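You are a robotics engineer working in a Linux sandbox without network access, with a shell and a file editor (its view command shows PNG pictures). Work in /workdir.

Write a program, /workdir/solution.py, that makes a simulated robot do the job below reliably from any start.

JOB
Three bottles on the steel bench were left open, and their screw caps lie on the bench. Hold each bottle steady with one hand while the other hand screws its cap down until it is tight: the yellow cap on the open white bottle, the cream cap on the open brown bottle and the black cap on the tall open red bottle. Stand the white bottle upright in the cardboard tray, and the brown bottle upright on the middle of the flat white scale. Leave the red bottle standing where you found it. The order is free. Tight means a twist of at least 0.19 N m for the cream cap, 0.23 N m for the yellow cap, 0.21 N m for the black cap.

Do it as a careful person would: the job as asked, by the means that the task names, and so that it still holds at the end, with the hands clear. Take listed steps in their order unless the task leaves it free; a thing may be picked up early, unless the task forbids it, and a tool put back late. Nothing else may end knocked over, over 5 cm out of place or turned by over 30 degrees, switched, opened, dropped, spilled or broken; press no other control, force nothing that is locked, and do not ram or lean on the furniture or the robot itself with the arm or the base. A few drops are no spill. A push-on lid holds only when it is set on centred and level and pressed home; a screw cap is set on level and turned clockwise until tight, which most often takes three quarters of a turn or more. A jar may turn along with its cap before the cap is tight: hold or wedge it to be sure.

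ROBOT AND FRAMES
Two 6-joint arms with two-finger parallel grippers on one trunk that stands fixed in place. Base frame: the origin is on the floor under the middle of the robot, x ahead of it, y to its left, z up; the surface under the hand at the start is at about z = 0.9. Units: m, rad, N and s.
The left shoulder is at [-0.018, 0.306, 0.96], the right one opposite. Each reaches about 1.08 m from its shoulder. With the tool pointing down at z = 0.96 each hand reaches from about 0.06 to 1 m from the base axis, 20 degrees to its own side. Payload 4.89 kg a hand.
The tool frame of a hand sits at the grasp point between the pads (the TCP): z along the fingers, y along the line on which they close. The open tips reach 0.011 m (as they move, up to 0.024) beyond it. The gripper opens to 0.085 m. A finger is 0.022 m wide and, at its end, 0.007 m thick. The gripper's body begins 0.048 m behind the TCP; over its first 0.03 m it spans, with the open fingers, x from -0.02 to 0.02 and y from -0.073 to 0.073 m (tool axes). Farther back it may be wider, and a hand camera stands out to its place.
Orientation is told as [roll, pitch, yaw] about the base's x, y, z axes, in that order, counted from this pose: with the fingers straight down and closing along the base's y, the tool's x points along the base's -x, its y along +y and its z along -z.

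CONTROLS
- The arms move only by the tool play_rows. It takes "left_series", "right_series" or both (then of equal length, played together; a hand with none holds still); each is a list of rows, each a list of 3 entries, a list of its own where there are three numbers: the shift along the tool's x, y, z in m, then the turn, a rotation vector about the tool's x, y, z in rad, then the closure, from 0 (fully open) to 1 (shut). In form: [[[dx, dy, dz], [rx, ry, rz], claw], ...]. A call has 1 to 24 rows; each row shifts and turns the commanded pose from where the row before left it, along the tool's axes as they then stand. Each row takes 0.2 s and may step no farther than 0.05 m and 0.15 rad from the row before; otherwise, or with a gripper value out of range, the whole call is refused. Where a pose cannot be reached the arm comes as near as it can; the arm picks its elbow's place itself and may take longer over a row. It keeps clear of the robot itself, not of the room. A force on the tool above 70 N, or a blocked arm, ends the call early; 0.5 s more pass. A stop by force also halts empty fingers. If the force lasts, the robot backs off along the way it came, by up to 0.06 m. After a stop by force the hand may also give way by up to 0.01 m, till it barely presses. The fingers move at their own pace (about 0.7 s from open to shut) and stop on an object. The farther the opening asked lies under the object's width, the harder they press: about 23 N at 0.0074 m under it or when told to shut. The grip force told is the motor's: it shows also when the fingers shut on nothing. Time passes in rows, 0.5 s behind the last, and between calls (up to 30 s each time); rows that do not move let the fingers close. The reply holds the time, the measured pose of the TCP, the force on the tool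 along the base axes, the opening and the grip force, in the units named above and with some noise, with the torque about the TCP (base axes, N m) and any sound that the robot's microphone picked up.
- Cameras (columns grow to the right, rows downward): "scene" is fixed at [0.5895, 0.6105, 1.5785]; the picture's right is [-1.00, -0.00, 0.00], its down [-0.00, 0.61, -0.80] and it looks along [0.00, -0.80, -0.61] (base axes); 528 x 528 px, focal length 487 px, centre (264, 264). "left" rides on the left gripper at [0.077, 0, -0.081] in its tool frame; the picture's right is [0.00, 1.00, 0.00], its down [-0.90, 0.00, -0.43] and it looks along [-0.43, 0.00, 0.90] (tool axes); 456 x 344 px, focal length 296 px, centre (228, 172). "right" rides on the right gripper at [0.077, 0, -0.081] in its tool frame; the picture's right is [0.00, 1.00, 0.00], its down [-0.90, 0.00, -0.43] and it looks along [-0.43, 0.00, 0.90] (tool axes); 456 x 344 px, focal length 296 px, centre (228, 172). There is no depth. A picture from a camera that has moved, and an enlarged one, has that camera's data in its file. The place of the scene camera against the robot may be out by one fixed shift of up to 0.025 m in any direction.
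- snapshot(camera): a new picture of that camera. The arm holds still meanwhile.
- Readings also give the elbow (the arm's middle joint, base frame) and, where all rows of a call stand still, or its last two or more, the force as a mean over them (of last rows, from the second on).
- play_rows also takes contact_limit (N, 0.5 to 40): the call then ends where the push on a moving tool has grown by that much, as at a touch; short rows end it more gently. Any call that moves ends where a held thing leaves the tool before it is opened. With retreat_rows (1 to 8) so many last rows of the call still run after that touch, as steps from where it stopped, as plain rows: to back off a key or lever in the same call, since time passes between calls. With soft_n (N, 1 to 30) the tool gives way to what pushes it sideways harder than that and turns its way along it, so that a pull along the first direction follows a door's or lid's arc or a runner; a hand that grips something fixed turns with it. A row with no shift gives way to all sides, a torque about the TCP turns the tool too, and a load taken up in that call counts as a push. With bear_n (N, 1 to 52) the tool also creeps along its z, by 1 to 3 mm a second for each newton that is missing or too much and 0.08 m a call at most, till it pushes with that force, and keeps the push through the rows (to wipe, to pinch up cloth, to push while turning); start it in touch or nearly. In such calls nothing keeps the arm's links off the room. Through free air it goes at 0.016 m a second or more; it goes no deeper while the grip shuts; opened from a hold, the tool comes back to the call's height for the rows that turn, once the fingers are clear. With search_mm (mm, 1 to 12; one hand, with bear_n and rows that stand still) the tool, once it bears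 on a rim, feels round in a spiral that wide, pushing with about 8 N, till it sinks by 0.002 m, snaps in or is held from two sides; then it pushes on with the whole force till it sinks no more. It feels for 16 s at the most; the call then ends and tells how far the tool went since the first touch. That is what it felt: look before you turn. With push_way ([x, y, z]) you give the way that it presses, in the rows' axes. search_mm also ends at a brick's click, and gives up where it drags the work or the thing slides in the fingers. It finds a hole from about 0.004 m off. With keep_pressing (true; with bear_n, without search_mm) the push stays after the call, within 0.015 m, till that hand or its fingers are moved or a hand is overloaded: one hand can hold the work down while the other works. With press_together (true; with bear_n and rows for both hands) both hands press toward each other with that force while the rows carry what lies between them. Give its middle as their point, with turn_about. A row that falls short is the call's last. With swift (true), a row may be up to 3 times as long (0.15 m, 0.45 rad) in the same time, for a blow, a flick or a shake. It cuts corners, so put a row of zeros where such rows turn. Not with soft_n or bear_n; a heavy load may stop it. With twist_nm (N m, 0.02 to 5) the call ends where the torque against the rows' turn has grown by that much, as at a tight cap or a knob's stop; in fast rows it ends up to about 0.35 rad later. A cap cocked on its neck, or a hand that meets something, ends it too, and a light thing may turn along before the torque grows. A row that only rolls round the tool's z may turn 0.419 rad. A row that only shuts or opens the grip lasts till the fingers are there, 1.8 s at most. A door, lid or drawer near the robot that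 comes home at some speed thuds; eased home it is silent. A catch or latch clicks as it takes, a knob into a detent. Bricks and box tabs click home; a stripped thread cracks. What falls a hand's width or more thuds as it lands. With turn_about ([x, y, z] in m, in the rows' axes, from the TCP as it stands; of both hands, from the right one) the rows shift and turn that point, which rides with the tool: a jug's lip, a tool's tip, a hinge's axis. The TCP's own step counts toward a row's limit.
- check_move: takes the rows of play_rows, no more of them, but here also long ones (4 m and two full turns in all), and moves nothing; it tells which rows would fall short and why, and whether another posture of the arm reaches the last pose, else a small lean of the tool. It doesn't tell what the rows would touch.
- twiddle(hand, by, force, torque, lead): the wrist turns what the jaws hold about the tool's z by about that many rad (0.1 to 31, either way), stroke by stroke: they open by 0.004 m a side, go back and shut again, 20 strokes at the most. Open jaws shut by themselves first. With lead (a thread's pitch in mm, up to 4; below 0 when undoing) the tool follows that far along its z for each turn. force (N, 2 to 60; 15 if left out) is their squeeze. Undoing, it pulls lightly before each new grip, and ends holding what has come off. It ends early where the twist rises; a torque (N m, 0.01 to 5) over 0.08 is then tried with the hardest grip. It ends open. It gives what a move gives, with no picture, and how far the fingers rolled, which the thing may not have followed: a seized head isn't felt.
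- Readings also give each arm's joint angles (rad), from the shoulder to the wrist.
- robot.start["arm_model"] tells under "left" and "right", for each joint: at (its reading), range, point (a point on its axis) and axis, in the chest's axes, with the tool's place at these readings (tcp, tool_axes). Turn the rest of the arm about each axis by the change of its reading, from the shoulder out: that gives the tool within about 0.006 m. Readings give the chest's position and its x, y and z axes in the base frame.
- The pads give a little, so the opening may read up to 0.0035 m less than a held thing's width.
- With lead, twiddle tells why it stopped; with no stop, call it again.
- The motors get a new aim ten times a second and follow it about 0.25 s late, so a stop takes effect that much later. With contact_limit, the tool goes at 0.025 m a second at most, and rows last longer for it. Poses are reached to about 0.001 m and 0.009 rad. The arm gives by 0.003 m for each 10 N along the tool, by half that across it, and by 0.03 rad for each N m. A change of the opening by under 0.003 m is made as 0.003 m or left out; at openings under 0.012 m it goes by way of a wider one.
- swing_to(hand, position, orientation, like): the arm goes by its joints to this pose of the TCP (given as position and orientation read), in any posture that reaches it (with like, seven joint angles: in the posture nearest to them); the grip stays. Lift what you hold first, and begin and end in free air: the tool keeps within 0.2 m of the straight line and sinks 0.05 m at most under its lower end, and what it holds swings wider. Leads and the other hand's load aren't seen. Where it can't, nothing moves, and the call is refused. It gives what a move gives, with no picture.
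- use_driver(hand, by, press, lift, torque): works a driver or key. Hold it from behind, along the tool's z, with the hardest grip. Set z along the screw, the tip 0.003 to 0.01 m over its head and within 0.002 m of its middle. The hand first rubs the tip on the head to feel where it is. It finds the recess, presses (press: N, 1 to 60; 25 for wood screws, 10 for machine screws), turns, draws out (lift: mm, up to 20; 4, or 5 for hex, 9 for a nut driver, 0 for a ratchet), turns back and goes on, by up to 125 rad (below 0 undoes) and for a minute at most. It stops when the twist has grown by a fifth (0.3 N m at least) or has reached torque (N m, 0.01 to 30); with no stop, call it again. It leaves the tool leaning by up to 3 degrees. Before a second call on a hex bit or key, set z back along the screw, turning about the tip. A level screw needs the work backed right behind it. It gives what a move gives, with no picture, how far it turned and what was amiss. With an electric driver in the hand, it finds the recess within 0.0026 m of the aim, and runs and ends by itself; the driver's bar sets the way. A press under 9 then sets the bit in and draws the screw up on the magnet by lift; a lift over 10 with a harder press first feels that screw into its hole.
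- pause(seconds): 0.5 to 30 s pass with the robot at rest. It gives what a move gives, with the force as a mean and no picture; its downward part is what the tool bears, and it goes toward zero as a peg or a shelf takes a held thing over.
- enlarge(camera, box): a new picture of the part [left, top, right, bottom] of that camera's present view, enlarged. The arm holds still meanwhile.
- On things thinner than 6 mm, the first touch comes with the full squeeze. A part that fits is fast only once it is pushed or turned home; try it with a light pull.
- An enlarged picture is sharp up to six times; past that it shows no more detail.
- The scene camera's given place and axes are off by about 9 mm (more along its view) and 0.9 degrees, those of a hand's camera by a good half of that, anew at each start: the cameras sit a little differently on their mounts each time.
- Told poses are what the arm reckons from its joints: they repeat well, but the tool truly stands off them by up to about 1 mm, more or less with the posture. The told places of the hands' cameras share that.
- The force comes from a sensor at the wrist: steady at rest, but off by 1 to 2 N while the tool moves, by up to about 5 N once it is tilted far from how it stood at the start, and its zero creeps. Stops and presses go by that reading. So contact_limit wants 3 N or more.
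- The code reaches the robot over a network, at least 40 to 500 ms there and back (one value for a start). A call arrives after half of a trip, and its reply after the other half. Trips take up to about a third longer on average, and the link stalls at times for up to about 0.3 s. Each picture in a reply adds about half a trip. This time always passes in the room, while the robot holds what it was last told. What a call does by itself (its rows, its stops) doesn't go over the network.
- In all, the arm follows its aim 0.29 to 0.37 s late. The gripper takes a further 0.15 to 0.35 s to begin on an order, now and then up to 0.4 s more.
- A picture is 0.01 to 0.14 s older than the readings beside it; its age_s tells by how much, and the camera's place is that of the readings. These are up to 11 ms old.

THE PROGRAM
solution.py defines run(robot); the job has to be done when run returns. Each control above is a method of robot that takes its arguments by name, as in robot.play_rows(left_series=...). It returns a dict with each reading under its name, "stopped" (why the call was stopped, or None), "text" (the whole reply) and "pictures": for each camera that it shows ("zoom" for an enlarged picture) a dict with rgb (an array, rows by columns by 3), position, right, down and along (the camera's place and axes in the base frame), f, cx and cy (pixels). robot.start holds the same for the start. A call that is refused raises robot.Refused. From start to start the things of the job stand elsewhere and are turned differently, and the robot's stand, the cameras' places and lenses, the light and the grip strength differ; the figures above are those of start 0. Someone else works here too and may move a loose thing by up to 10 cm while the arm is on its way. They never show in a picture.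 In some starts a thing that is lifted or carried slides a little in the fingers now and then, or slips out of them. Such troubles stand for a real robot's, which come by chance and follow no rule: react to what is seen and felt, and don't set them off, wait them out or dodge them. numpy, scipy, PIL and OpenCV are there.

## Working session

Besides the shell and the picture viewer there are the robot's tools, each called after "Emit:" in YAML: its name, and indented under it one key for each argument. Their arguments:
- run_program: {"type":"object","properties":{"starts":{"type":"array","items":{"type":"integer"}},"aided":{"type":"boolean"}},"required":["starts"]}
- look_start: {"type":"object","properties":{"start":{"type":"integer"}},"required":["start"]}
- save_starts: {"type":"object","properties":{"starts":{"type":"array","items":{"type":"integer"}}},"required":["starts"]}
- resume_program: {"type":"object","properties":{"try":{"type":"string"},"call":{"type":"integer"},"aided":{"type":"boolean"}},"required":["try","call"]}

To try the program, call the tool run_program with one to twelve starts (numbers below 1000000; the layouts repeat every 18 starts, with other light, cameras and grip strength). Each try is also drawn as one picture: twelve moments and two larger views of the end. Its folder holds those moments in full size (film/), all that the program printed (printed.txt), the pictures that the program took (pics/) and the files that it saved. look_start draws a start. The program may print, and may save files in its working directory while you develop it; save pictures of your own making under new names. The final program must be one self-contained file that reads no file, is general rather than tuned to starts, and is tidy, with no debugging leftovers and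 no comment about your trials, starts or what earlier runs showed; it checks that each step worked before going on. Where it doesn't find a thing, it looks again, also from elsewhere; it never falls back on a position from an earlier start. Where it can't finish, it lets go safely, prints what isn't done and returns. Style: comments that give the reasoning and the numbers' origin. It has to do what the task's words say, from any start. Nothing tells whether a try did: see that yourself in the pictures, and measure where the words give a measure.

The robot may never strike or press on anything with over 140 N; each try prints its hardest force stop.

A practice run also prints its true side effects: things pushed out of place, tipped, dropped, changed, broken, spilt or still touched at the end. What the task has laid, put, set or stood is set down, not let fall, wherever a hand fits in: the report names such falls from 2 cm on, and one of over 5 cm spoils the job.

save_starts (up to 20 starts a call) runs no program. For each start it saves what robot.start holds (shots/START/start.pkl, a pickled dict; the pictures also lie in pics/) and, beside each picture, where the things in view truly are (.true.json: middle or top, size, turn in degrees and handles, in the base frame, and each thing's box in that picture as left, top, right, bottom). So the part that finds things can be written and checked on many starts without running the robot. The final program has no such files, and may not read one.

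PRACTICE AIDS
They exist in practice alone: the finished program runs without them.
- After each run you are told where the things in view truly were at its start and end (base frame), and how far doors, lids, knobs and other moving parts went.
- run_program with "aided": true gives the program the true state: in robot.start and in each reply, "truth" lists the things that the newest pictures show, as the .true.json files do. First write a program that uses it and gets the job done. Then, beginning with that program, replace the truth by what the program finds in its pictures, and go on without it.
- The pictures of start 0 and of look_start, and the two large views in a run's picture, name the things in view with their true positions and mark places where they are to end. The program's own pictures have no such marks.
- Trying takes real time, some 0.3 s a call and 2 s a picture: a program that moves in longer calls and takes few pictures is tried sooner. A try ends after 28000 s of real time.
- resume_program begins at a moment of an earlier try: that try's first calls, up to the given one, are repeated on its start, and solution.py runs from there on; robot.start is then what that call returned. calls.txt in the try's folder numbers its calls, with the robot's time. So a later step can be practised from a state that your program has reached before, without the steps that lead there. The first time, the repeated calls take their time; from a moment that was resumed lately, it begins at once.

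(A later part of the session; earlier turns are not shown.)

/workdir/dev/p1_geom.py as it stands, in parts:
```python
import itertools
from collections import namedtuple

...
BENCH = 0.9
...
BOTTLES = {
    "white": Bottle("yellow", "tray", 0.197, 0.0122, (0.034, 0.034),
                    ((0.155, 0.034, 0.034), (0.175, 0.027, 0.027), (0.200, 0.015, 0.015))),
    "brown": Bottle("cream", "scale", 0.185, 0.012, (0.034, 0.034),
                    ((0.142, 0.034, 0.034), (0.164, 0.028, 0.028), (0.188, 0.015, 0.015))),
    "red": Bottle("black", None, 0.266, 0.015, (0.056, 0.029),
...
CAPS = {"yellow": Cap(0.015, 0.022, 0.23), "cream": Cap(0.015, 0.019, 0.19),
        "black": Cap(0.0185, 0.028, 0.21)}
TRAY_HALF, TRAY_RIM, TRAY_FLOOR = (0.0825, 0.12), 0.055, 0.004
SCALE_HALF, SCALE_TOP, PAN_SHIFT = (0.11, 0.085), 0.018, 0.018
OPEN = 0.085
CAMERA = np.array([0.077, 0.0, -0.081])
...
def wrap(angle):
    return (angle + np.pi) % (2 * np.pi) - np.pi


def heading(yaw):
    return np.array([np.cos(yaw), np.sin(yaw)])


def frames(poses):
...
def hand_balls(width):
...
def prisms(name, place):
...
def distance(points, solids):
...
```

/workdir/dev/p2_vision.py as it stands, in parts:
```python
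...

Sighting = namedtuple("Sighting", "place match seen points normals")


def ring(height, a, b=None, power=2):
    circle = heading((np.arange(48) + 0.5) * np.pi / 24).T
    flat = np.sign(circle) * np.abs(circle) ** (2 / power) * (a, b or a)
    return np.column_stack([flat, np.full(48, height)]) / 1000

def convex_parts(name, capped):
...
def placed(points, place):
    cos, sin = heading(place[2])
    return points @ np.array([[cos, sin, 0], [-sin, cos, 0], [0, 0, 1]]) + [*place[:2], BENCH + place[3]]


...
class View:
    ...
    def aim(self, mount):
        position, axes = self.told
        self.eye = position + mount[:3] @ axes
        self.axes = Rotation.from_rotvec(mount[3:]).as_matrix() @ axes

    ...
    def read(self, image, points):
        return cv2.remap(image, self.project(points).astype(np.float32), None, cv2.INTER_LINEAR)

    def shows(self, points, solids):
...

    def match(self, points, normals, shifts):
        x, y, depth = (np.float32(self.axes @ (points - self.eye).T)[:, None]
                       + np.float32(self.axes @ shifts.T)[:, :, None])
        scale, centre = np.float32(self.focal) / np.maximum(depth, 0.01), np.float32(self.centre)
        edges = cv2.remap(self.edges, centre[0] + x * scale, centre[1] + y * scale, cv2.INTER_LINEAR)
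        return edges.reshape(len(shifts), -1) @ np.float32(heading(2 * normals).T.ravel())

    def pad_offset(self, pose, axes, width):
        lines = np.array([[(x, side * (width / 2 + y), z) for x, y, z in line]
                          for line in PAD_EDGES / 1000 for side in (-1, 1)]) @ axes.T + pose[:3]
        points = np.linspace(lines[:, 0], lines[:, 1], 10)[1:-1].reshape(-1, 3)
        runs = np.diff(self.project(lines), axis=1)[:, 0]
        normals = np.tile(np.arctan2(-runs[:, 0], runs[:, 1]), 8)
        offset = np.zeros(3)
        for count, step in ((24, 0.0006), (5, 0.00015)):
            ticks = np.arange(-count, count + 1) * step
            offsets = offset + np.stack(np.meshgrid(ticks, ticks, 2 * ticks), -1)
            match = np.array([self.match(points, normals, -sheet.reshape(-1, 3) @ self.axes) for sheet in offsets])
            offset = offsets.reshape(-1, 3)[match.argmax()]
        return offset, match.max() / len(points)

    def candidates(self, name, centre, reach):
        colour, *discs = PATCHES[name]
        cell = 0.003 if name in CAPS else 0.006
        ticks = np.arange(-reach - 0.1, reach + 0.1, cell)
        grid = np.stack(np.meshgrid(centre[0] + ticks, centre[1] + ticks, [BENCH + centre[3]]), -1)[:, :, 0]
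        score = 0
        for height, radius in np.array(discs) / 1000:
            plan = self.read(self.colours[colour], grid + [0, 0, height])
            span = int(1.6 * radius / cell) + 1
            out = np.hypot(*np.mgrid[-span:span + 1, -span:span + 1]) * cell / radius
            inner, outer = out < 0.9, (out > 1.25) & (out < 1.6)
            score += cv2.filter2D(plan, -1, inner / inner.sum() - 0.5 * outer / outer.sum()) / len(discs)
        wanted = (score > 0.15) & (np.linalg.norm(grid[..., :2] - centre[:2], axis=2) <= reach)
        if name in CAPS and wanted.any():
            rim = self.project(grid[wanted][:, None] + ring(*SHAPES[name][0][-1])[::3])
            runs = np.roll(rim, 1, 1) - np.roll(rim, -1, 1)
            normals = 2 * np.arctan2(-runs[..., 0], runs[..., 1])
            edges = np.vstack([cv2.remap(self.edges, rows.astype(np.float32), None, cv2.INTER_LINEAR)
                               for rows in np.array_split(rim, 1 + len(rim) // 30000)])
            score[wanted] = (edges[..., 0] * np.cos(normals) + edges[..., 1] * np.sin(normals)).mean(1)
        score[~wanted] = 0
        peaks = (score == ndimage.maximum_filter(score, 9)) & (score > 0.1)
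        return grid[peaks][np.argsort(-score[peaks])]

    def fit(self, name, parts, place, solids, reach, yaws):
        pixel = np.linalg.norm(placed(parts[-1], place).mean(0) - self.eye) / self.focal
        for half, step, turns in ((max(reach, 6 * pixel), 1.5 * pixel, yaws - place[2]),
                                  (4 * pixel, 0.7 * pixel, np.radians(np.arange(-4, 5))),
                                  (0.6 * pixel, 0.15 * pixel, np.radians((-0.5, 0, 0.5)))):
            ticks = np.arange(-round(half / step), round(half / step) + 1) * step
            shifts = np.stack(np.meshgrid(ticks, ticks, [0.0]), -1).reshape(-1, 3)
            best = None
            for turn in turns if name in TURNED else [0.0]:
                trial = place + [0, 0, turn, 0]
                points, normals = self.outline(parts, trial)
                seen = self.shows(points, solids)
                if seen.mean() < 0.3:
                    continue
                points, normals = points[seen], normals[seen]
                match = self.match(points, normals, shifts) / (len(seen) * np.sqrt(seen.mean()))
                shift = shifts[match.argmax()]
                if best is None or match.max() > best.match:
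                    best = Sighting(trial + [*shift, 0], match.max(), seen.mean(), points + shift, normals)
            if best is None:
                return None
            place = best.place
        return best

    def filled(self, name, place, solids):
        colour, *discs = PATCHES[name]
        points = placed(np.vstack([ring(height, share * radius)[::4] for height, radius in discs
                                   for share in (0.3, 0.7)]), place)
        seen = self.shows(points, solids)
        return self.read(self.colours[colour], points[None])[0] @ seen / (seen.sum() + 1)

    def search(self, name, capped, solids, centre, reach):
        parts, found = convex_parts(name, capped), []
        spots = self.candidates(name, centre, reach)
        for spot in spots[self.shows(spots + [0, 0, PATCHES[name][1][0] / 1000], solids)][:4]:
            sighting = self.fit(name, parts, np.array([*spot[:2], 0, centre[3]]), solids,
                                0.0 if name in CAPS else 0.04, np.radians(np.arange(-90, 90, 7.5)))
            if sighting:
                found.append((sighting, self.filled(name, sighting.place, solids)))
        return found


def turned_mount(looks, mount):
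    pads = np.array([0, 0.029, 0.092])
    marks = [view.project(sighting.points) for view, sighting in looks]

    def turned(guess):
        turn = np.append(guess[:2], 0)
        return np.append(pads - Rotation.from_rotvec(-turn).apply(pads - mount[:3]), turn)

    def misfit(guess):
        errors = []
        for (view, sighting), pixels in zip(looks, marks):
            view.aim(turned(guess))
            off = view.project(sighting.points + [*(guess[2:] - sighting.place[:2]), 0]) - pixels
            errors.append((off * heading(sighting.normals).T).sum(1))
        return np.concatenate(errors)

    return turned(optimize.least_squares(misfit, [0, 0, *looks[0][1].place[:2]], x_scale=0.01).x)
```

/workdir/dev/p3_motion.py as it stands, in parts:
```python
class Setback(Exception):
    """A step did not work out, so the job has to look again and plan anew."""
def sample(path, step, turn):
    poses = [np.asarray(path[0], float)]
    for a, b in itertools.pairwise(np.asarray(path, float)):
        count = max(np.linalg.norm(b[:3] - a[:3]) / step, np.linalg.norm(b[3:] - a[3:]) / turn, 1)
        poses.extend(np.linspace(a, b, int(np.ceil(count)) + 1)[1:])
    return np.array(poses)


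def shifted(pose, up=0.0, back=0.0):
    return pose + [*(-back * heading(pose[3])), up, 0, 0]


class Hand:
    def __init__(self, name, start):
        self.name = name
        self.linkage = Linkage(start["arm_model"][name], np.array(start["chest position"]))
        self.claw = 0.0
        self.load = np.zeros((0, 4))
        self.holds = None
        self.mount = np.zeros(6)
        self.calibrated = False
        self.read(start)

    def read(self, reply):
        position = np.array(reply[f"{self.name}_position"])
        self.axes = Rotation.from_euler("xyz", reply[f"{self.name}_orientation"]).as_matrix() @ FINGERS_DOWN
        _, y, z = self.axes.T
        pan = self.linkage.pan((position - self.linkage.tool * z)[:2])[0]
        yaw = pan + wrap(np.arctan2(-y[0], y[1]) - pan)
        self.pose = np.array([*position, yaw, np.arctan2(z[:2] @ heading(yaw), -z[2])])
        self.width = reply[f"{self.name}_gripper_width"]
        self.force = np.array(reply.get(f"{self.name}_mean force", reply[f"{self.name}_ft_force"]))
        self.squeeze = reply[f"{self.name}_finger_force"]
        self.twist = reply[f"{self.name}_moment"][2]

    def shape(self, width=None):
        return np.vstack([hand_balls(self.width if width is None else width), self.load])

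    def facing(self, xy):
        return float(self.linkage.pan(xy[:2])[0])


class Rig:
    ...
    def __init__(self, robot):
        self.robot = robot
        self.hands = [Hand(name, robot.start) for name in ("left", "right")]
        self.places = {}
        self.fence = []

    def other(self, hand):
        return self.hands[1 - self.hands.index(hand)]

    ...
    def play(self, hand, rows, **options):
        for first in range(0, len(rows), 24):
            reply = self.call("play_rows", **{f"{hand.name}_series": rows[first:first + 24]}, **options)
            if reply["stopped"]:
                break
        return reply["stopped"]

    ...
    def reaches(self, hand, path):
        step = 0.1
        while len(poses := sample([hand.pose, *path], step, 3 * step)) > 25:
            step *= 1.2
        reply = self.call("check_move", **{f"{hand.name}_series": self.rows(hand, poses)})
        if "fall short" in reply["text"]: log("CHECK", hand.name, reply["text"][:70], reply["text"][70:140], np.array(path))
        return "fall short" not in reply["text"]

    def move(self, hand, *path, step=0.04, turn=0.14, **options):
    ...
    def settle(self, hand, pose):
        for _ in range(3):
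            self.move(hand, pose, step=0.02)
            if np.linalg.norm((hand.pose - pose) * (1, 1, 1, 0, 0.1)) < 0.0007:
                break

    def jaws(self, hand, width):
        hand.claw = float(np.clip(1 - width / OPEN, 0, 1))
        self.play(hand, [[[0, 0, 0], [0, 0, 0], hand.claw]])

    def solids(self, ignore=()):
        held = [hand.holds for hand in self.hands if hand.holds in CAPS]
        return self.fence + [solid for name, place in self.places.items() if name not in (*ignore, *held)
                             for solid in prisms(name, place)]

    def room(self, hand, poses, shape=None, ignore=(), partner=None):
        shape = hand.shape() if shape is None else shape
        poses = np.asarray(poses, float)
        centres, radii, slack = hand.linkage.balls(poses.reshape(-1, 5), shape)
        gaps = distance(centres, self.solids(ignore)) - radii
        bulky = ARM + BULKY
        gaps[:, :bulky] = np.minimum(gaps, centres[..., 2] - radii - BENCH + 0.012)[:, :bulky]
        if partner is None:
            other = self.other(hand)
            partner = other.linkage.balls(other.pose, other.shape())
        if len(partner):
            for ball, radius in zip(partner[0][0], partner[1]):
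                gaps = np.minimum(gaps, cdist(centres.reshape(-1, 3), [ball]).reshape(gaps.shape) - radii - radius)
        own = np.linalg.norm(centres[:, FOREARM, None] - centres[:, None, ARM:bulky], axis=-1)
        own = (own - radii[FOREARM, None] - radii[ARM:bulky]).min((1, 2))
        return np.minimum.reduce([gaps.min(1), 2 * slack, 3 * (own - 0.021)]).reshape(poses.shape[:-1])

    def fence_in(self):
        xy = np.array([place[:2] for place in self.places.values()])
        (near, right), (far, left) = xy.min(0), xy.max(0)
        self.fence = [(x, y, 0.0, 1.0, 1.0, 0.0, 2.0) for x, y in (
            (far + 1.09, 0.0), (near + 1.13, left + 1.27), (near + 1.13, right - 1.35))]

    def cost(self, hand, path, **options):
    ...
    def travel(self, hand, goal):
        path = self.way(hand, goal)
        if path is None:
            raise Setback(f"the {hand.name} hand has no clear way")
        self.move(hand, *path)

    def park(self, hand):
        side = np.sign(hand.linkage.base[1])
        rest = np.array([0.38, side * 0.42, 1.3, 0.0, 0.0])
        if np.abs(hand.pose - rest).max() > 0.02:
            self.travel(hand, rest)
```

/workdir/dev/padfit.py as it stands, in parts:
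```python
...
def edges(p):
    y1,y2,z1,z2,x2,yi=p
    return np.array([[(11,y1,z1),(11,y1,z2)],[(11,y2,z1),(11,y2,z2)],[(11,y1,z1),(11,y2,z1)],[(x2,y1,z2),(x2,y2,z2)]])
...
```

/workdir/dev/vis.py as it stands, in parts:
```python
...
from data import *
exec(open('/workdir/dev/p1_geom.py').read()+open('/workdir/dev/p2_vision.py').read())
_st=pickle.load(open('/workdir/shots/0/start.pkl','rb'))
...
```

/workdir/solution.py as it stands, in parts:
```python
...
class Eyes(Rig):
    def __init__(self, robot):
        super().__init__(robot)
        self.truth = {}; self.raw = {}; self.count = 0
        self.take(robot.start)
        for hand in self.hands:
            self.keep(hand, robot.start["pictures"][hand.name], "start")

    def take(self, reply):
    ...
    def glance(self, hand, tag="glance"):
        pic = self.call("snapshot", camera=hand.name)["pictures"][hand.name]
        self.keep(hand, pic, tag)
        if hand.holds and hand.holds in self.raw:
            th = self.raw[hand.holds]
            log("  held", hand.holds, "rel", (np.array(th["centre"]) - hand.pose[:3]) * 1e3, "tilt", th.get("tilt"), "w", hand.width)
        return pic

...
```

View /workdir/dev/t.png

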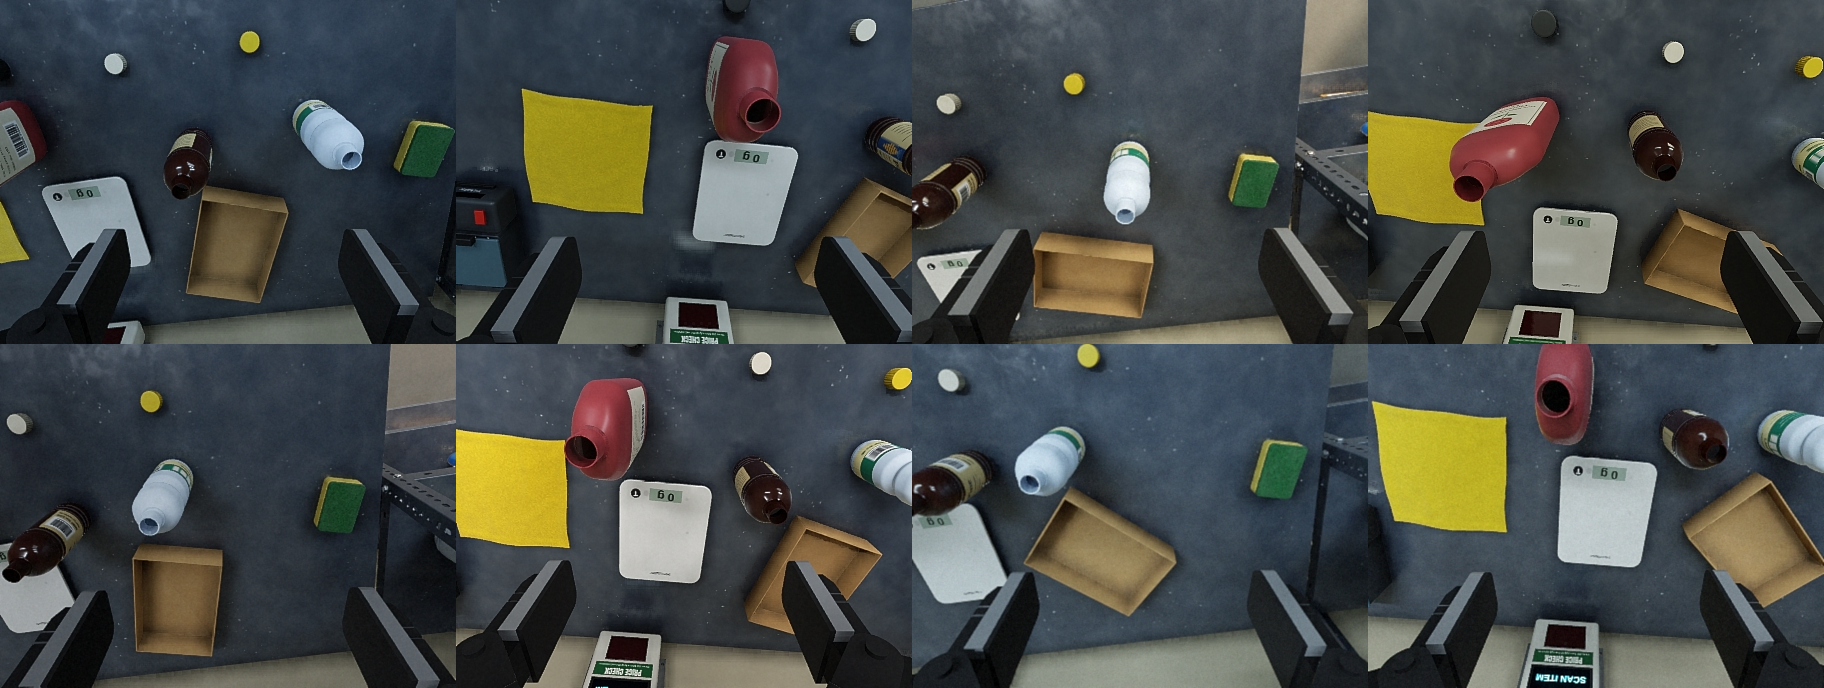

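```bash
cd /workdir/dev; mkdir -p old; cp p?*.py old/; python3 - <<'E'
s=open('p1_geom.py').read()
s=s.replace("import itertools\n","import contextlib\nimport itertools\n")
s+='''

def outside(name, place, xy):
    half, shift = (TRAY_HALF, 0.0) if name == "tray" else (SCALE_HALF, PAN_SHIFT)
    local = (xy - place[:2]) @ heading(place[2] + np.array([0, np.pi / 2])) + (shift, 0)
    return (np.abs(local) - half).max(-1)


def mouth(name, place):
    return np.array([*place[:2], BENCH + place[3] + BOTTLES[name].height])
'''
open('p1_geom.py','w').write(s)

s=open('p2_vision.py').read()
i=s.index("    def search(self"); j=s.index("def turned_mount")
s=s[:i].rstrip()+"\n\n\n"+s[j:]
s=s.replace("def candidates(self, name, centre, reach):","def candidates(self, name, centre, reach, solids):")
s=s.replace('''        return grid[peaks][np.argsort(-score[peaks])]
''','''        spots = grid[peaks][np.argsort(-score[peaks])]
        return spots[self.shows(spots + [0, 0, discs[0][0] / 1000], solids), :2]
''')
s=s.replace("return offset, match.max() / len(points)","return offset")
s=s.replace("def pad_offset(self, pose, axes, width):","def pad_offset(self, pose, axes, width, earlier):")
s=s.replace('''            match = np.array([self.match(points, normals, -sheet.reshape(-1, 3) @ self.axes) for sheet in offsets])
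''','''            match = np.array([self.match(edges, points, normals, -sheet.reshape(-1, 3) @ self.axes)
                              for sheet in offsets])
''')
s=s.replace("        offset = np.zeros(3)\n","        offset, edges = np.zeros(3), self.edges + earlier.edges\n")
s=s.replace("def match(self, points, normals, shifts):","def match(self, edges, points, normals, shifts):")
s=s.replace("edges = cv2.remap(self.edges, centre[0] + x * scale, centre[1] + y * scale, cv2.INTER_LINEAR)\n        return edges.reshape","under = cv2.remap(edges, centre[0] + x * scale, centre[1] + y * scale, cv2.INTER_LINEAR)\n        return under.reshape")
s=s.replace("self.match(points, normals, shifts) /","self.match(self.edges, points, normals, shifts) /")
open('p2_vision.py','w').write(s)

s=open('p3_motion.py').read()
s=s.replace('''        if "fall short" in reply["text"]: log("CHECK", hand.name, reply["text"][:70], reply["text"][70:140], np.array(path))\n''','')
s=s.replace('''        self.claw = 0.0
''','''        self.side = np.sign(self.linkage.base[1])
        self.claw = 0.0
''')
s=s.replace('''        self.squeeze = reply[f"{self.name}_finger_force"]\n''','')
s=s.replace('''        self.force = np.array(reply.get(f"{self.name}_mean force", reply[f"{self.name}_ft_force"]))\n''','')
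s=s.replace('''    def shape(self, width=None):
        return np.vstack([hand_balls(self.width if width is None else width), self.load])
''','''    def take(self, name, load=NO_LOAD):
        self.holds, self.load = name, load

    def shape(self):
        return np.vstack([hand_balls(self.width), self.load])

    def balls(self):
        return self.linkage.balls(self.pose, self.shape())
''')
s=s.replace('''        self.load = np.zeros((0, 4))
        self.holds = None
''','''        self.holds, self.load = None, NO_LOAD
''')
s=s.replace('''class Hand:''','''NO_LOAD = np.zeros((0, 4))


class Hand:''')
s=s.replace('''        self.fence = []
''','''        self.turned = {}
        self.fence = []
''')
s=s.replace('''    def solids(self, ignore=()):
        held = [hand.holds for hand in self.hands if hand.holds in CAPS]
        return self.fence + [solid for name, place in self.places.items() if name not in (*ignore, *held)
                             for solid in prisms(name, place)]
''','''    def standing(self):
        taken = [hand.holds for hand in self.hands] + [BOTTLES[name].cap for name in self.turned]
        return [*BOTTLES, "tray", "scale", *(cap for cap in CAPS if cap not in taken)]

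    def solids(self, ignore=()):
        return [solid for name in self.standing() if name in self.places and name not in ignore
                for solid in prisms(name, self.places[name])]
''')
s=s.replace("gaps = distance(centres, self.solids(ignore)) - radii","gaps = distance(centres, self.solids(ignore) + self.fence) - radii")
s=s.replace('''            other = self.other(hand)
            partner = other.linkage.balls(other.pose, other.shape())
''','''            partner = self.other(hand).balls()
''')
s=s.replace('''        self.fence = [(x, y, 0.0, 1.0, 1.0, 0.0, 2.0) for x, y in (
            (far + 1.09, 0.0), (near + 1.13, left + 1.27), (near + 1.13, right - 1.35))]
''','''        blocks = [(x, y, 0.0, 1.0, 1.0, 0.0, 2.0) for x, y in (
            (far + 1.09, 0.0), (near + 1.13, left + 1.27), (near + 1.13, right - 1.35))]
        self.fence = [max(blocks[0], self.fence[0]), *self.fence[1:]] if self.fence else blocks
''')
s=s.replace('''        side = np.sign(hand.linkage.base[1])
        rest = np.array([0.38, side * 0.42, 1.3, 0.0, 0.0])
''','''        rest = np.array([0.38, hand.side * 0.42, 1.3, 0.0, 0.0])
''')
open('p3_motion.py','w').write(s)
E
cat > p3b_eyes.py <<'E'


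SURE = {"white": 0.45, "brown": 0.36, "red": 0.45, "tray": 0.47, "scale": 0.47,
        "yellow": 0.5, "cream": 0.48, "black": 0.4}
FAINT = 0.72
WORKPLACE, WORKPLACE_RADIUS = np.array([0.72, 0.0, 0.0, 0.0]), 0.62
VANTAGES = ((0.58, 0.22, -0.12, 0.0), (0.36, 0.22, 0.0, 0.0), (0.5, 0.02, -0.6, 0.15),
            (0.45, 0.38, -0.5, 0.3), (0.45, 0.3, 0.4, 0.1))
HOVER = 0.075


class Eyes(Rig):
    def __init__(self, robot):
        super().__init__(robot)
        self.unseen = set()

    def view(self, hand, picture=None):
        picture = picture or self.call("snapshot", camera=hand.name)["pictures"][hand.name]
        arms = [np.column_stack([centres[0], radii]) for centres, radii, _ in map(Hand.balls, self.hands)]
        return View(picture, hand.mount, np.vstack(arms))

    def sight(self, poses, point, ignore):
        eyes = poses[:, :3] + frames(poses) @ CAMERA
        return distance(np.linspace(eyes, np.broadcast_to(point, eyes.shape), 8), self.solids(ignore)).min(0)

    def footing(self, name, xy):
        for base, height in (("tray", TRAY_FLOOR), ("scale", SCALE_TOP)):
            if name not in ("tray", "scale") and base in self.places and outside(base, self.places[base], xy) < 0:
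                return height
        return 0.0

    def fit(self, view, name, xy, reach, yaws):
        solids = self.solids([name])
        place = np.array([*xy, yaws.mean(), self.footing(name, xy)])
        sighting = view.fit(name, convex_parts(name, name in self.turned), place, solids, reach, yaws)
        return sighting if sighting and view.filled(name, sighting.place, solids) > 0.2 else UNSEEN

    def refit(self, view, name):
        place = self.places[name]
        return self.fit(view, name, place[:2], 0.012, place[2] + np.radians((-8, -4, 0, 4, 8)))

    def find(self, view, name, centre, reach):
        spots = view.candidates(name, centre, reach, self.solids([name]))[:4]
        yaws = np.radians(np.arange(-86.25, 90, 7.5))
        return best_of(UNSEEN, *(self.fit(view, name, xy, 0.0 if name in CAPS else 0.04, yaws) for xy in spots))

    def go_to_look(self, hand, pose):
        try:
            self.travel(hand, pose)
        except Setback:
            self.park(self.other(hand))
            self.travel(hand, pose)

    def view_from(self, hand, vantage):
        x, y, yaw, lean = vantage
        with contextlib.suppress(Setback):
            self.go_to_look(hand, np.array([x, hand.side * y, 1.34, hand.side * yaw, lean]))
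        return self.view(hand)

    def first_views(self):
        views = [self.view(hand, self.robot.start["pictures"][hand.name]) for hand in self.hands]
        for hand, earlier in zip(self.hands, views[:]):
            views.append(self.view_from(hand, VANTAGES[0]))
            hand.mount[:3] = views[-1].pad_offset(hand.pose, hand.axes, hand.width, earlier)
            for view in (earlier, views[-1]):
                view.aim(hand.mount)
        return views

    def survey(self, views=None):
        best = {}
        for vantage in VANTAGES:
            views = views or [self.view_from(hand, vantage) for hand in self.hands]
            for name, view in itertools.product(self.standing(), views):
                sighting = self.find(view, name, WORKPLACE, WORKPLACE_RADIUS)
                if sighting.match > best.get(name, SURE[name]):
                    best[name], self.places[name] = sighting.match, sighting.place
            self.unseen, views = set(self.standing()) - set(best), None
            if not self.unseen:
                break
        if self.places:
            self.fence_in()

    def notice(self, view, targets):
        farthest = 0.0
        for name in sorted(self.places.keys() & self.standing(), key=list(SURE).index):
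            place, sighting = self.places[name], self.refit(view, name)
            if sighting.match < SURE[name] * (1 if name in targets else FAINT):
                sighting = best_of(sighting, self.find(view, name, place, 0.13))
            if name in targets and sighting.match < FAINT * SURE[name]:
                raise Setback(f"{TITLES[name]} is not where it was")
            shift = np.linalg.norm(sighting.place[:2] - place[:2])
            if name in targets or (shift > 0.025 and sighting.match > SURE[name] and sighting.seen > 0.7):
                self.places[name], farthest = sighting.place, max(farthest, shift)
                self.unseen.discard(name)
        self.fence_in()
        return farthest

    def look(self, hand, *targets):
        return self.notice(self.view(hand), targets)

    def watch(self, *targets):
        xy = self.places[targets[0]][:2]
        hands = sorted(self.hands, key=lambda hand: np.linalg.norm(xy - hand.linkage.base[:2]))
        for aside, hand in itertools.product((0.0, 0.5, -0.5), hands):
            way = xy - hand.linkage.base[:2]
            bearing, off = np.arctan2(way[1], way[0]) + aside, max(0.15, np.linalg.norm(way) - 0.62)
            lean = max(0.0, np.arctan2(off + 0.07, 0.5) - 0.45)
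            with contextlib.suppress(Setback):
                self.go_to_look(hand, np.array([*(xy - off * heading(bearing)), 1.33, bearing, lean]))
                self.look(hand, *targets)
                return
        raise Setback(f"{' and '.join(TITLES[name] for name in targets)} cannot be made out")

    def hovering(self, hand, name, turns):
        top = mouth(name, self.places[name])
        poses = np.array([[*top[:2], top[2] + HOVER, hand.facing(top) + turn, 0] for turn in turns])
        return poses, np.minimum(self.room(hand, poses), self.sight(poses, top, [name])).clip(max=0.03)

    def calibrate(self, hand, name):
        for _ in range(0 if hand.calibrated else 3):
            turns = np.linspace(-1.0, 1.0, 9)
            sides = [self.hovering(hand, name, turns + side * np.pi / 2) for side in (-1, 1)]
            index = (np.minimum(sides[0][1], sides[1][1]) - 0.003 * np.abs(turns)).argmax()
            looks = []
            for poses, _ in sides:
                self.travel(hand, poses[index])
                view = self.view(hand)
                if self.notice(view, [name]) > 0.014:
                    break
                looks.append((view, self.refit(view, name)))
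            if len(looks) == 2:
                hand.mount, self.places[name][:2] = turned_mount(looks, hand.mount)
                hand.calibrated = True
                return
E
python3 - <<'E'
s=open('p2_vision.py').read()
s=s.replace('''Sighting = namedtuple("Sighting", "place match seen points normals")
''','''Sighting = namedtuple("Sighting", "place match seen points normals")
UNSEEN = Sighting(np.zeros(4), 0.0, 0.0, None, None)


def best_of(*sightings):
    return max(sightings, key=lambda sighting: sighting.match)
''')
s=s.replace('''    return turned(optimize.least_squares(misfit, [0, 0, *looks[0][1].place[:2]], x_scale=0.01).x)
''','''    solved = optimize.least_squares(misfit, [0, 0, *looks[0][1].place[:2]], x_scale=0.01).x
    return turned(solved), solved[2:]
''')
open('p2_vision.py','w').write(s)
s=open('p1_geom.py').read()
s=s.replace('''TRAY_HALF, TRAY_RIM''','''TITLES = ({name: f"the {name} bottle" for name in BOTTLES} | {name: f"the {name} cap" for name in CAPS}
          | {"tray": "the tray", "scale": "the scale"})
TRAY_HALF, TRAY_RIM''',1)
open('p1_geom.py','w').write(s)
E
cat > p4_job.py <<'E'


CAP_BELOW = 0.0275


def hold_pose(name, place, yaw, lean):
    behind = BOTTLES[name].half[0] + 0.005 - (0.048 * np.sin(lean) - 0.02 * np.cos(lean))
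    height = 0.135 if name == "red" else 0.09
    return np.array([*(place[:2] - behind * heading(yaw)), BENCH + place[3] + height, yaw, lean])


def pinch_pose(xy, z, yaw, lean):
    pose = np.array([*xy[:2], z + 0.01 * np.sin(lean), yaw, lean])
    pose[:3] -= 0.0185 * frames(pose)[:, 2]
    return pose


def cap_pose(place, yaw, lean=0.0):
    return pinch_pose(place, BENCH + place[3] + 0.009, yaw, lean)


def withdrawn(pose, by):
    return pose - [*(by * frames(pose)[:, 2]), 0, 0]


def stand_off(pose):
    return shifted(pose, up=0.01, back=0.075) if pose[4] > 0.8 else withdrawn(pose, 0.06)


def load_balls(name, place, pose):
    if name in CAPS:
        balls = np.array([[0, 0, CAPS[name].height / 2, CAPS[name].radius]])
    else:
        a, b = BOTTLES[name].half
        along = {-(a - b), a - b}
        balls = [(u, 0, h, b) for u in along for h in np.arange(b, BOTTLES[name].height - b, 0.03)]
        balls += [(u + (b - 0.008) * np.cos(t), (b - 0.008) * np.sin(t), 0.008, 0.008)
                  for u in along for t in np.arange(8) * np.pi / 4]
        balls = np.array(balls)
    return np.column_stack([(placed(balls[:, :3], place) - pose[:3]) @ frames(pose), balls[:, 3]])


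Grip = namedtuple("Grip", "height lean width")


def grip_pose(grip, place, yaw):
    z = BENCH + place[3] + grip.height
    if grip.width > 0.05:
        return np.array([*(place[:2] - 0.003 * heading(yaw)), z, yaw, grip.lean])
    return pinch_pose(place, z, yaw, grip.lean)


class Job(Eyes):
    def __init__(self, robot):
        super().__init__(robot)
        self.tight = set()
        self.home = None
        self.random = np.random.default_rng(0)

    def let_go(self, hand):
        hand.take(None)
        self.jaws(hand, min(OPEN, hand.width + 0.02))
        self.move(hand, stand_off(hand.pose), step=0.02)

    # ---- caps on the bench

    def cap_grips(self, hand, cap, place, lean):
        yaws = hand.facing(place) + np.radians(np.arange(-150, 151, 10))
        grips = np.array([cap_pose(place, yaw, lean) for yaw in yaws])
        ways = np.array([[withdrawn(grip, by) for by in (0, 0.03, 0.06, 0.09, 0.15)] for grip in grips])
        room = self.room(hand, ways, hand_balls(2 * CAPS[cap].radius + 0.02), [cap]).min(1)
        sight = self.sight(ways[:, 2], [*place[:2], BENCH + place[3] + CAPS[cap].height], [cap])
        score = np.minimum(np.minimum(room, sight), 0.03) - 0.002 * np.abs(yaws)
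        best = score.argmax()
        return grips[best], min(room[best], sight[best])

    def cap_lean(self, hand, cap):
        leans = np.radians((0, 20, 30, 40))
        rooms = [self.cap_grips(hand, cap, self.places[cap], lean)[1] for lean in leans]
        return 0.0 if rooms[0] >= 0.012 else leans[np.minimum(rooms, 0.02).argmax()]

    def pick_cap(self, hand, cap):
        diameter = 2 * CAPS[cap].radius
        self.jaws(hand, diameter + 0.02)
        for _ in range(5):
            grip, room = self.cap_grips(hand, cap, self.places[cap], self.cap_lean(hand, cap))
            if room < self.TIGHTEST:
                raise Setback(f"there is no room to take the {cap} cap")
            self.travel(hand, withdrawn(grip, 0.06))
            if self.look(hand, cap) < 0.005:
                break
        else:
            raise Setback(f"the {cap} cap is not seen twice in one place")
        grip = cap_pose(self.places[cap], *grip[3:])
        self.settle(hand, withdrawn(grip, 0.035))
        if self.move(hand, grip, step=0.005, contact_limit=8):
            raise Setback(f"the fingers met something beside the {cap} cap")
        self.jaws(hand, 0)
        if abs(hand.width - diameter) > 0.003:
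            raise Setback(f"the fingers did not close on the {cap} cap")
        hand.take(cap, load_balls(cap, self.places[cap], grip))
        return grip

    def check_cap(self, hand):
        if hand.holds and abs(hand.width - 2 * CAPS[hand.holds].radius) > 0.003:
            raise Setback(f"the {hand.holds} cap has left the fingers")

    def free_spot(self, hand, cap):
        hull = ConvexHull([place[:2] for place in self.places.values()]).equations
        here = self.places[cap] * (1, 1, 1, 0)
        for reach in (0.0, 0.04, 0.06, 0.08, 0.11, 0.14):
            spots = [here + [*(reach * heading(way)), 0, 0] for way in np.radians(np.arange(0, 360, 22.5))]
            spots = [spot for spot in spots if (hull[:, :2] @ spot[:2] + hull[:, 2]).max() < 0.035]
            rooms = [self.cap_grips(hand, cap, spot, 0.0)[1] for spot in spots]
            if spots and max(rooms) > 0.02:
                return spots[int(np.argmax(rooms))]
        raise Setback(f"there is no free spot for the {cap} cap")

    def put_cap(self, hand):
        cap, lean = hand.holds, hand.cap_lean
        spot = self.free_spot(hand, cap)
        down = self.cap_grips(hand, cap, spot, lean)[0]
        self.travel(hand, shifted(down, up=0.015))
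        self.move(hand, shifted(down, up=-0.002), step=0.003, contact_limit=4)
        self.places[cap] = spot
        self.let_go(hand)

    def fetch_cap(self, hand, cap):
        for _ in range(3):
            grip = self.pick_cap(hand, cap)
            hand.cap_lean = grip[4]
            self.move(hand, shifted(grip, up=0.012 if hand.cap_lean else 0.05), step=0.02)
            self.check_cap(hand)
            if not hand.cap_lean:
                return
            self.put_cap(hand)
        raise Setback(f"the {cap} cap cannot be taken from straight above")

    # ---- holding and screwing

    def hold_options(self, name, place, capper):
        holder = self.other(capper)
        if name == "red":
            yaws = holder.facing(place) + wrap(place[2] + np.array([0, np.pi]) - holder.facing(place))
        else:
            yaws = holder.facing(place) + np.radians(np.arange(-70, 71, 10))
        top = mouth(name, place)
        over = np.array([[*top[:2], top[2] + up, capper.facing(place), 0] for up in (0.01, HOVER)])
        cap = BOTTLES[name].cap
        reach = self.room(capper, over, hand_balls(0.03), [name, cap], ()).min()
        holds = np.array([hold_pose(name, place, yaw, lean) for yaw in yaws for lean in np.radians((65, 57))])
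        ways = np.array([[shifted(pose, up, back) for up, back in ((0, 0), (0, 0.035), (0, 0.07), (0.08, 0.07))]
                         for pose in holds])
        room = self.room(holder, ways, hand_balls(OPEN), [name, cap],
                         capper.linkage.balls(over[0], hand_balls(0.03))).min(1)
        score = np.minimum(room, 0.04) - 0.004 * np.abs(holds[:, 3] - holder.facing(place) / 2) + 0.02 * holds[:, 4]
        best = score.argmax()
        return min(room[best], reach), holds[best, 3:]

    def plan_hold(self, name, place):
        options = [(self.hold_options(name, place, capper)[0], capper) for capper in self.hands]
        return max(options, key=lambda option: min(option[0], 0.025)
                   - 0.001 * np.linalg.norm(place[:2] - option[1].linkage.base[:2]))

    def bring_in_reach(self, name):
        here = self.places[name]
        turns = np.radians((0, -20, 20, -40, 40, -65, 65)) if name == "red" else (0.0,)
        shifts = [reach * heading(way) for reach in (0.04, 0.08, 0.13, 0.2)
                  for way in np.radians(np.arange(90, 271, 30))] + [np.zeros(2)]
        nearest = min(place[0] for place in self.places.values())
        for shift, turn in sorted(itertools.product(shifts, turns),
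                                  key=lambda change: np.linalg.norm(change[0]) + 0.05 * abs(change[1])):
            spot = np.array([*(here[:2] + shift), here[2] + turn, 0.0])
            if spot[0] > nearest and self.plan_hold(name, spot)[0] >= 0.025 and self.plan_carry(name, spot):
                if name == "red" and self.home is None:
                    self.home = here
                return self.carry(name, spot)
        raise Setback(f"there is no place where both hands reach the {name} bottle")

    def hold(self, capper, name):
        holder = self.other(capper)
        self.jaws(holder, OPEN)
        for _ in range(5):
            if self.hold_options(name, self.places[name], capper)[0] < 0.008:
                raise Setback(f"the {name} bottle now stands out of reach")
            turns = np.radians(np.arange(-60, 61, 15))
            poses, room = self.hovering(capper, name, turns)
            self.travel(capper, poses[(room - 0.003 * np.abs(turns)).argmax()])
            self.check_cap(capper)
            if self.look(capper, name) > 0.01:
                continue
            turn = self.hold_options(name, self.places[name], capper)[1]
            self.travel(holder, shifted(hold_pose(name, self.places[name], *turn), back=0.07))
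            if self.look(capper, name) < 0.005:
                break
        else:
            raise Setback(f"the {name} bottle is not seen twice in one place")
        self.move(holder, hold_pose(name, self.places[name], *turn), step=0.015)
        self.jaws(holder, 0)
        if abs(holder.width - 2 * BOTTLES[name].half[1]) > 0.006:
            raise Setback(f"the fingers did not close on the {name} bottle")
        holder.take(name)

    def stroke_range(self, capper, name):
        top = mouth(name, self.places[name])
        yaws = capper.facing(top) + np.linspace(-2.8, 2.8, 57)
        poses = np.array([[*top[:2], top[2] + 0.004 - CAPS[BOTTLES[name].cap].height + CAP_BELOW, yaw, 0]
                          for yaw in yaws])
        room = self.room(capper, poses, hand_balls(0.045), [name, BOTTLES[name].cap])
        for least in (0.015, 0.008, 0.003):
            runs, count = ndimage.label(room > least)
            if count:
                free = yaws[runs == 1 + np.bincount(runs)[1:].argmax()]
                if free[-1] - free[0] > 1.2:
                    return free[-1], free[0]
        raise Setback(f"there is no room to turn the hand over the {name} bottle")

    def seat(self, capper, name, yaw):
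        cap = CAPS[BOTTLES[name].cap]
        top = mouth(name, self.places[name])
        self.move(capper, np.array([*top[:2], top[2] + HOVER, yaw, 0]))
        self.check_cap(capper)
        self.look(capper, name)
        rim = np.array([*self.places[name][:2], top[2] + CAP_BELOW, yaw, 0])
        if name in self.turned:
            self.jaws(capper, 2 * cap.radius + 0.014)
            self.move(capper, shifted(rim, up=0.006 - cap.height), step=0.01)
            return
        self.settle(capper, shifted(rim, up=0.012))
        self.move(capper, shifted(rim, up=0.003 - cap.height), step=0.002, contact_limit=4)
        for options in ({}, {"search_mm": 6}):
            if capper.pose[2] > rim[2] - 0.005:
                self.play(capper, [[[0, 0, 0], [0, 0, 0], 1.0]] * 4, bear_n=8, **options)
        self.check_cap(capper)
        if capper.pose[2] > rim[2] - 0.005:
            raise Setback(f"the cap did not go over the neck of the {name} bottle")
        capper.take(None)
        self.turned[name] = 0.0

    def regrip(self, capper, name, centre, yaw):
        diameter = 2 * CAPS[BOTTLES[name].cap].radius
        self.jaws(capper, diameter + 0.014)
        self.move(capper, np.array([*centre, capper.pose[2], yaw, 0]))
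        zero = capper.twist
        self.jaws(capper, 0)
        if abs(capper.width - diameter) > 0.003:
            raise Setback(f"the fingers did not close on the cap of the {name} bottle")
        return zero

    def screw(self, capper, name, first, last):
        tight, centre = CAPS[BOTTLES[name].cap].tight, capper.pose[:2]
        stroke = first - last - 0.6
        count = int(np.ceil(stroke / 0.2))
        while self.turned[name] < 16:
            zero, twist = self.regrip(capper, name, centre, first), 0.0
            if self.play(capper, [[[0, 0, 0], [0, 0, stroke / count], 1.0]] * count, bear_n=5, twist_nm=0.1):
                for _ in range(8):
                    self.play(capper, [[[0, 0, 0], [0, 0, 0.05], 1.0]])
                    twist = max(twist, capper.twist - zero)
                    if twist >= tight + 0.07:
                        break
            self.turned[name] += max(first - capper.pose[3], 0.3)
            if twist >= tight + 0.04:
                break
        if not 4 < self.turned[name] < 16:
            self.unscrew(capper, name, centre, first, last)
            raise Setback(f"the cap did not run down the thread of the {name} bottle")
        self.tight.add(name)

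    def unscrew(self, capper, name, centre, first, last):
        cap = BOTTLES[name].cap
        left = min(self.turned[name], 8) + 1
        count = int(np.ceil(left / (first - last)))
        for _ in range(count):
            self.regrip(capper, name, centre, last)
            self.move(capper, capper.pose + [0, 0, 0.0008 * left / count, left / count, 0])
        self.turned[name] = 0.0
        if not self.move(capper, shifted(capper.pose, up=0.03), step=0.003, contact_limit=10):
            del self.turned[name]
            capper.take(cap, np.array([[0, 0, CAP_BELOW - CAPS[cap].height / 2, CAPS[cap].radius]]))

    def cap_bottle(self, name):
        if self.plan_hold(name, self.places[name])[0] < 0.012:
            self.bring_in_reach(name)
        capper = self.plan_hold(name, self.places[name])[1]
        holder = self.other(capper)
        self.park(holder)
        self.calibrate(capper, name)
        if name not in self.turned:
            self.fetch_cap(capper, BOTTLES[name].cap)
        self.hold(capper, name)
        first, last = self.stroke_range(capper, name)
        self.seat(capper, name, first)
        self.screw(capper, name, first, last)
        self.let_go(capper)
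        self.let_go(holder)

    # ---- carrying

    def carry_grips(self, name):
        bottle = BOTTLES[name]
        top = 2 * (CAPS[bottle.cap].radius if name in self.turned else bottle.neck)
        grips = [Grip(bottle.height - 0.007, np.radians(lean), top) for lean in (0, 20, 35)]
        if name in self.turned.keys() - self.tight:
            grips = []
        if name != "red":
            height = 0.138 if name == "white" else 0.112
            grips += [Grip(height, np.radians(lean), 0.067) for lean in (55, 63)]
        return grips

    def grip_room(self, hand, name, grip, place, yaws):
        poses = np.array([grip_pose(grip, place, yaw) for yaw in yaws])
        ways = np.array([np.linspace(pose, stand_off(pose), 3) for pose in poses])
        return poses, self.room(hand, ways, hand_balls(min(OPEN, grip.width + 0.02)), [name], ()).min(1)

    def low_path(self, name, corners):
        poses = sample(corners, 0.02, 0.3)
        under = np.zeros(len(poses))
        for base, top in (("scale", SCALE_TOP), ("tray", TRAY_RIM)):
            if base in self.places:
                under[outside(base, self.places[base], poses[:, :2]) < BOTTLES[name].half[0] + 0.04] = top
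        poses[:, 2] = corners[0][2] - self.places[name][3] + under + 0.014
        bends = np.linalg.norm(np.diff(poses, 2, axis=0), axis=1) > 1e-6
        return poses[np.concatenate([[True], bends, [True]])], (under > SCALE_TOP).sum()

    def carry_path(self, hand, name, grip, target):
        place, spread = self.places[name], np.radians(np.arange(-80, 81, 10))
        starts, start_room = self.grip_room(hand, name, grip, place, hand.facing(place) + spread)
        if name == "red":
            ends, end_room = self.grip_room(hand, name, grip, target, starts[:, 3] + wrap(target[2] - place[2]))
            pairs = zip(starts, ends, np.minimum(start_room, end_room))
        else:
            ends, end_room = self.grip_room(hand, name, grip, target, hand.facing(target) + spread)
            pairs = [(a, b, min(u, v)) for a, u in zip(starts, start_room) for b, v in zip(ends, end_room)]
        pairs = sorted((pair for pair in pairs if pair[2] > self.TIGHTEST),
                       key=lambda pair: 0.006 * abs(pair[0][3] - pair[1][3]) - min(pair[2], 0.04))[:24]
        shape = np.vstack([hand_balls(grip.width), load_balls(name, place, starts[0])])
        best = (np.inf, None)
        for attempt in range(96 if pairs else 0):
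            start, end, room = pairs[attempt % len(pairs)]
            via = (start + end) / 2
            if attempt >= len(pairs):
                via += self.random.normal(size=5) * (0.06, 0.06, 0, 0.3, 0)
            path, high = self.low_path(name, [start, via, end])
            cost = 6 * max(0, 1 - room / self.ROOMY) ** 2 + 0.1 * high
            if cost + 1.3 * np.linalg.norm(end[:2] - start[:2]) < best[0]:
                cost += self.cost(hand, path, shape=shape, ignore=[name, "scale", "tray"], partner=())
                if cost < best[0] and self.room(hand, path, hand_balls(grip.width), [name], ()).min() > 0:
                    best = (cost, [start, *path, end])
        return best

    def plan_carry(self, name, target):
        plans = []
        for hand, grip in itertools.product(self.hands, self.carry_grips(name)):
            cost, path = self.carry_path(hand, name, grip, target)
            if path:
                plans.append((cost + 1.5 * (grip.width < 0.05), hand, grip, path))
        return [plan[1:] for plan in sorted(plans, key=lambda plan: plan[0])]

    def approach(self, name, target):
        for hand, grip, path in self.plan_carry(name, target):
            self.park(self.other(hand))
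            self.jaws(hand, min(OPEN, grip.width + 0.02))
            way = self.way(hand, stand_off(path[0]), [*path, stand_off(path[-1])])
            if way:
                self.move(hand, *way)
                return hand, grip, path
        raise Setback(f"there is no clear way to carry the {name} bottle")

    def haul(self, hand, grip, path):
        for poses, step in ((path[1:2], 0.01), (path[2:-1], 0.02)):
            self.move(hand, *poses, step=step, turn=0.1)
            if abs(hand.width - grip.width) > 0.006:
                raise Setback(f"the {hand.holds} bottle has left the fingers")
        touched = self.move(hand, shifted(path[-1], up=-SCALE_TOP - 0.006), step=0.004, contact_limit=5)
        if not touched or hand.pose[2] > path[-1][2] + 0.045:
            raise Setback(f"the {hand.holds} bottle did not come down where it should")

    def carry(self, name, target=None):
        for _ in range(4):
            spot = self.stand(name) if target is None else target
            hand, grip, path = self.approach(name, spot)
            if self.look(hand, name) < 0.008:
                break
        else:
            raise Setback(f"the {name} bottle is not seen twice in one place")
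        start = grip_pose(grip, self.places[name], path[0][3])
        self.move(hand, start, step=0.015)
        self.jaws(hand, 0)
        if abs(hand.width - grip.width) > 0.006:
            raise Setback(f"the fingers did not close on the {name} bottle")
        hand.take(name, load_balls(name, self.places[name], start))
        try:
            self.haul(hand, grip, path)
        except Setback:
            if abs(hand.width - grip.width) < 0.006:
                poses = sample(path[1:-1], 0.02, 0.1)
                passed = np.linalg.norm(poses[:, :2] - hand.pose[:2], axis=1).argmin()
                self.move(hand, *poses[passed::-1], step=0.02)
            raise
        self.places[name] = spot
        self.let_go(hand)

    def stand(self, name):
        goal = BOTTLES[name].goal
        if goal is None:
            return self.places[name] if self.home is None else self.home
        return np.array([*self.places[goal][:2], 0.0, TRAY_FLOOR if goal == "tray" else SCALE_TOP])

    def astray(self, name):
        place, spot = self.places[name], self.stand(name)
        turned = abs(wrap(2 * (place[2] - spot[2]))) / 2 if name == "red" else 0.0
        return np.linalg.norm(place[:2] - spot[:2]) > (0.03 if name == "white" else 0.015) or turned > 0.15

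    def deliver(self, name):
        goal = [BOTTLES[name].goal] if BOTTLES[name].goal else []
        for _ in range(3):
            if goal or self.home is not None:
                near = np.linalg.norm(self.places[name][:2] - self.stand(name)[:2]) < 0.08
                self.watch(*goal, *([name] if near or not goal else []))
            if not self.astray(name):
                return
            self.carry(name)
        raise Setback(f"the {name} bottle does not come to stand in its place")

    # ---- the whole job

    def free(self, hand):
        if hand.holds in CAPS and abs(hand.width - 2 * CAPS[hand.holds].radius) < 0.003:
            self.move(hand, shifted(hand.pose, up=0.03))
            return
        if hand.holds in BOTTLES and hand.load.size and hand.width > 0.02:
            self.move(hand, shifted(hand.pose, up=-0.09), step=0.004, contact_limit=5)
        if hand.claw == 1 or self.room(hand, [hand.pose])[0] < 0.01:
            self.let_go(hand)

    def recover(self):
        hands = sorted(self.hands, key=lambda hand: -hand.pose[2])
        for step, hand in itertools.product((self.free, self.park), hands):
            with contextlib.suppress(Setback):
                step(hand)
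        self.survey()
        for hand in hands:
            if hand.holds in CAPS:
                with contextlib.suppress(Setback):
                    self.park(self.other(hand))
                    self.check_cap(hand)
                    self.put_cap(hand)

    def lacking(self, name):
        bottle = BOTTLES[name]
        if name not in self.tight:
            return f"the {bottle.cap} cap is not screwed tight on the {name} bottle"
        if name in self.unseen:
            return f"the {name} bottle is not seen standing"
        if bottle.goal not in (None, *self.places) or self.astray(name):
            return f"the {name} bottle does not stand in its place"
        return None

    def finish(self, name):
        bottle = BOTTLES[name]
        if any(hand.holds for hand in self.hands):
            raise Setback("a hand is not free")
        if name in self.unseen:
            if name not in self.places:
                raise Setback(f"the {name} bottle is not found")
            self.watch(name)
        if name not in self.tight:
            if bottle.cap not in self.places:
                raise Setback(f"the {bottle.cap} cap is not found")
            self.cap_bottle(name)
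        if bottle.goal not in (None, *self.places):
            raise Setback(f"the {bottle.goal} is not found")
        self.deliver(name)

    def work(self):
        self.survey(self.first_views())
        for _ in range(5):
            for name in filter(self.lacking, BOTTLES):
                try:
                    self.finish(name)
                except Setback as setback:
                    print(f"Looking again, since {setback}.")
                    self.recover()
            self.survey()
            if not any(map(self.lacking, BOTTLES)):
                break
        for lack in filter(None, map(self.lacking, BOTTLES)):
            print(f"Not done: {lack}.")


def run(robot):
    Job(robot).work()
E
sed -i 's/^        self.mount = np.zeros(6)/        self.cap_lean = 0.0\n        self.mount = np.zeros(6)/' p3_motion.py
cat > p9_dev.py <<'E'


# ======== dev tail ========
import pickle, time, traceback, functools
LOG = []; TRUTH = {}; RAW = {}; T = [0.0]
def log(*a):
    with open("log.txt", "a") as f:
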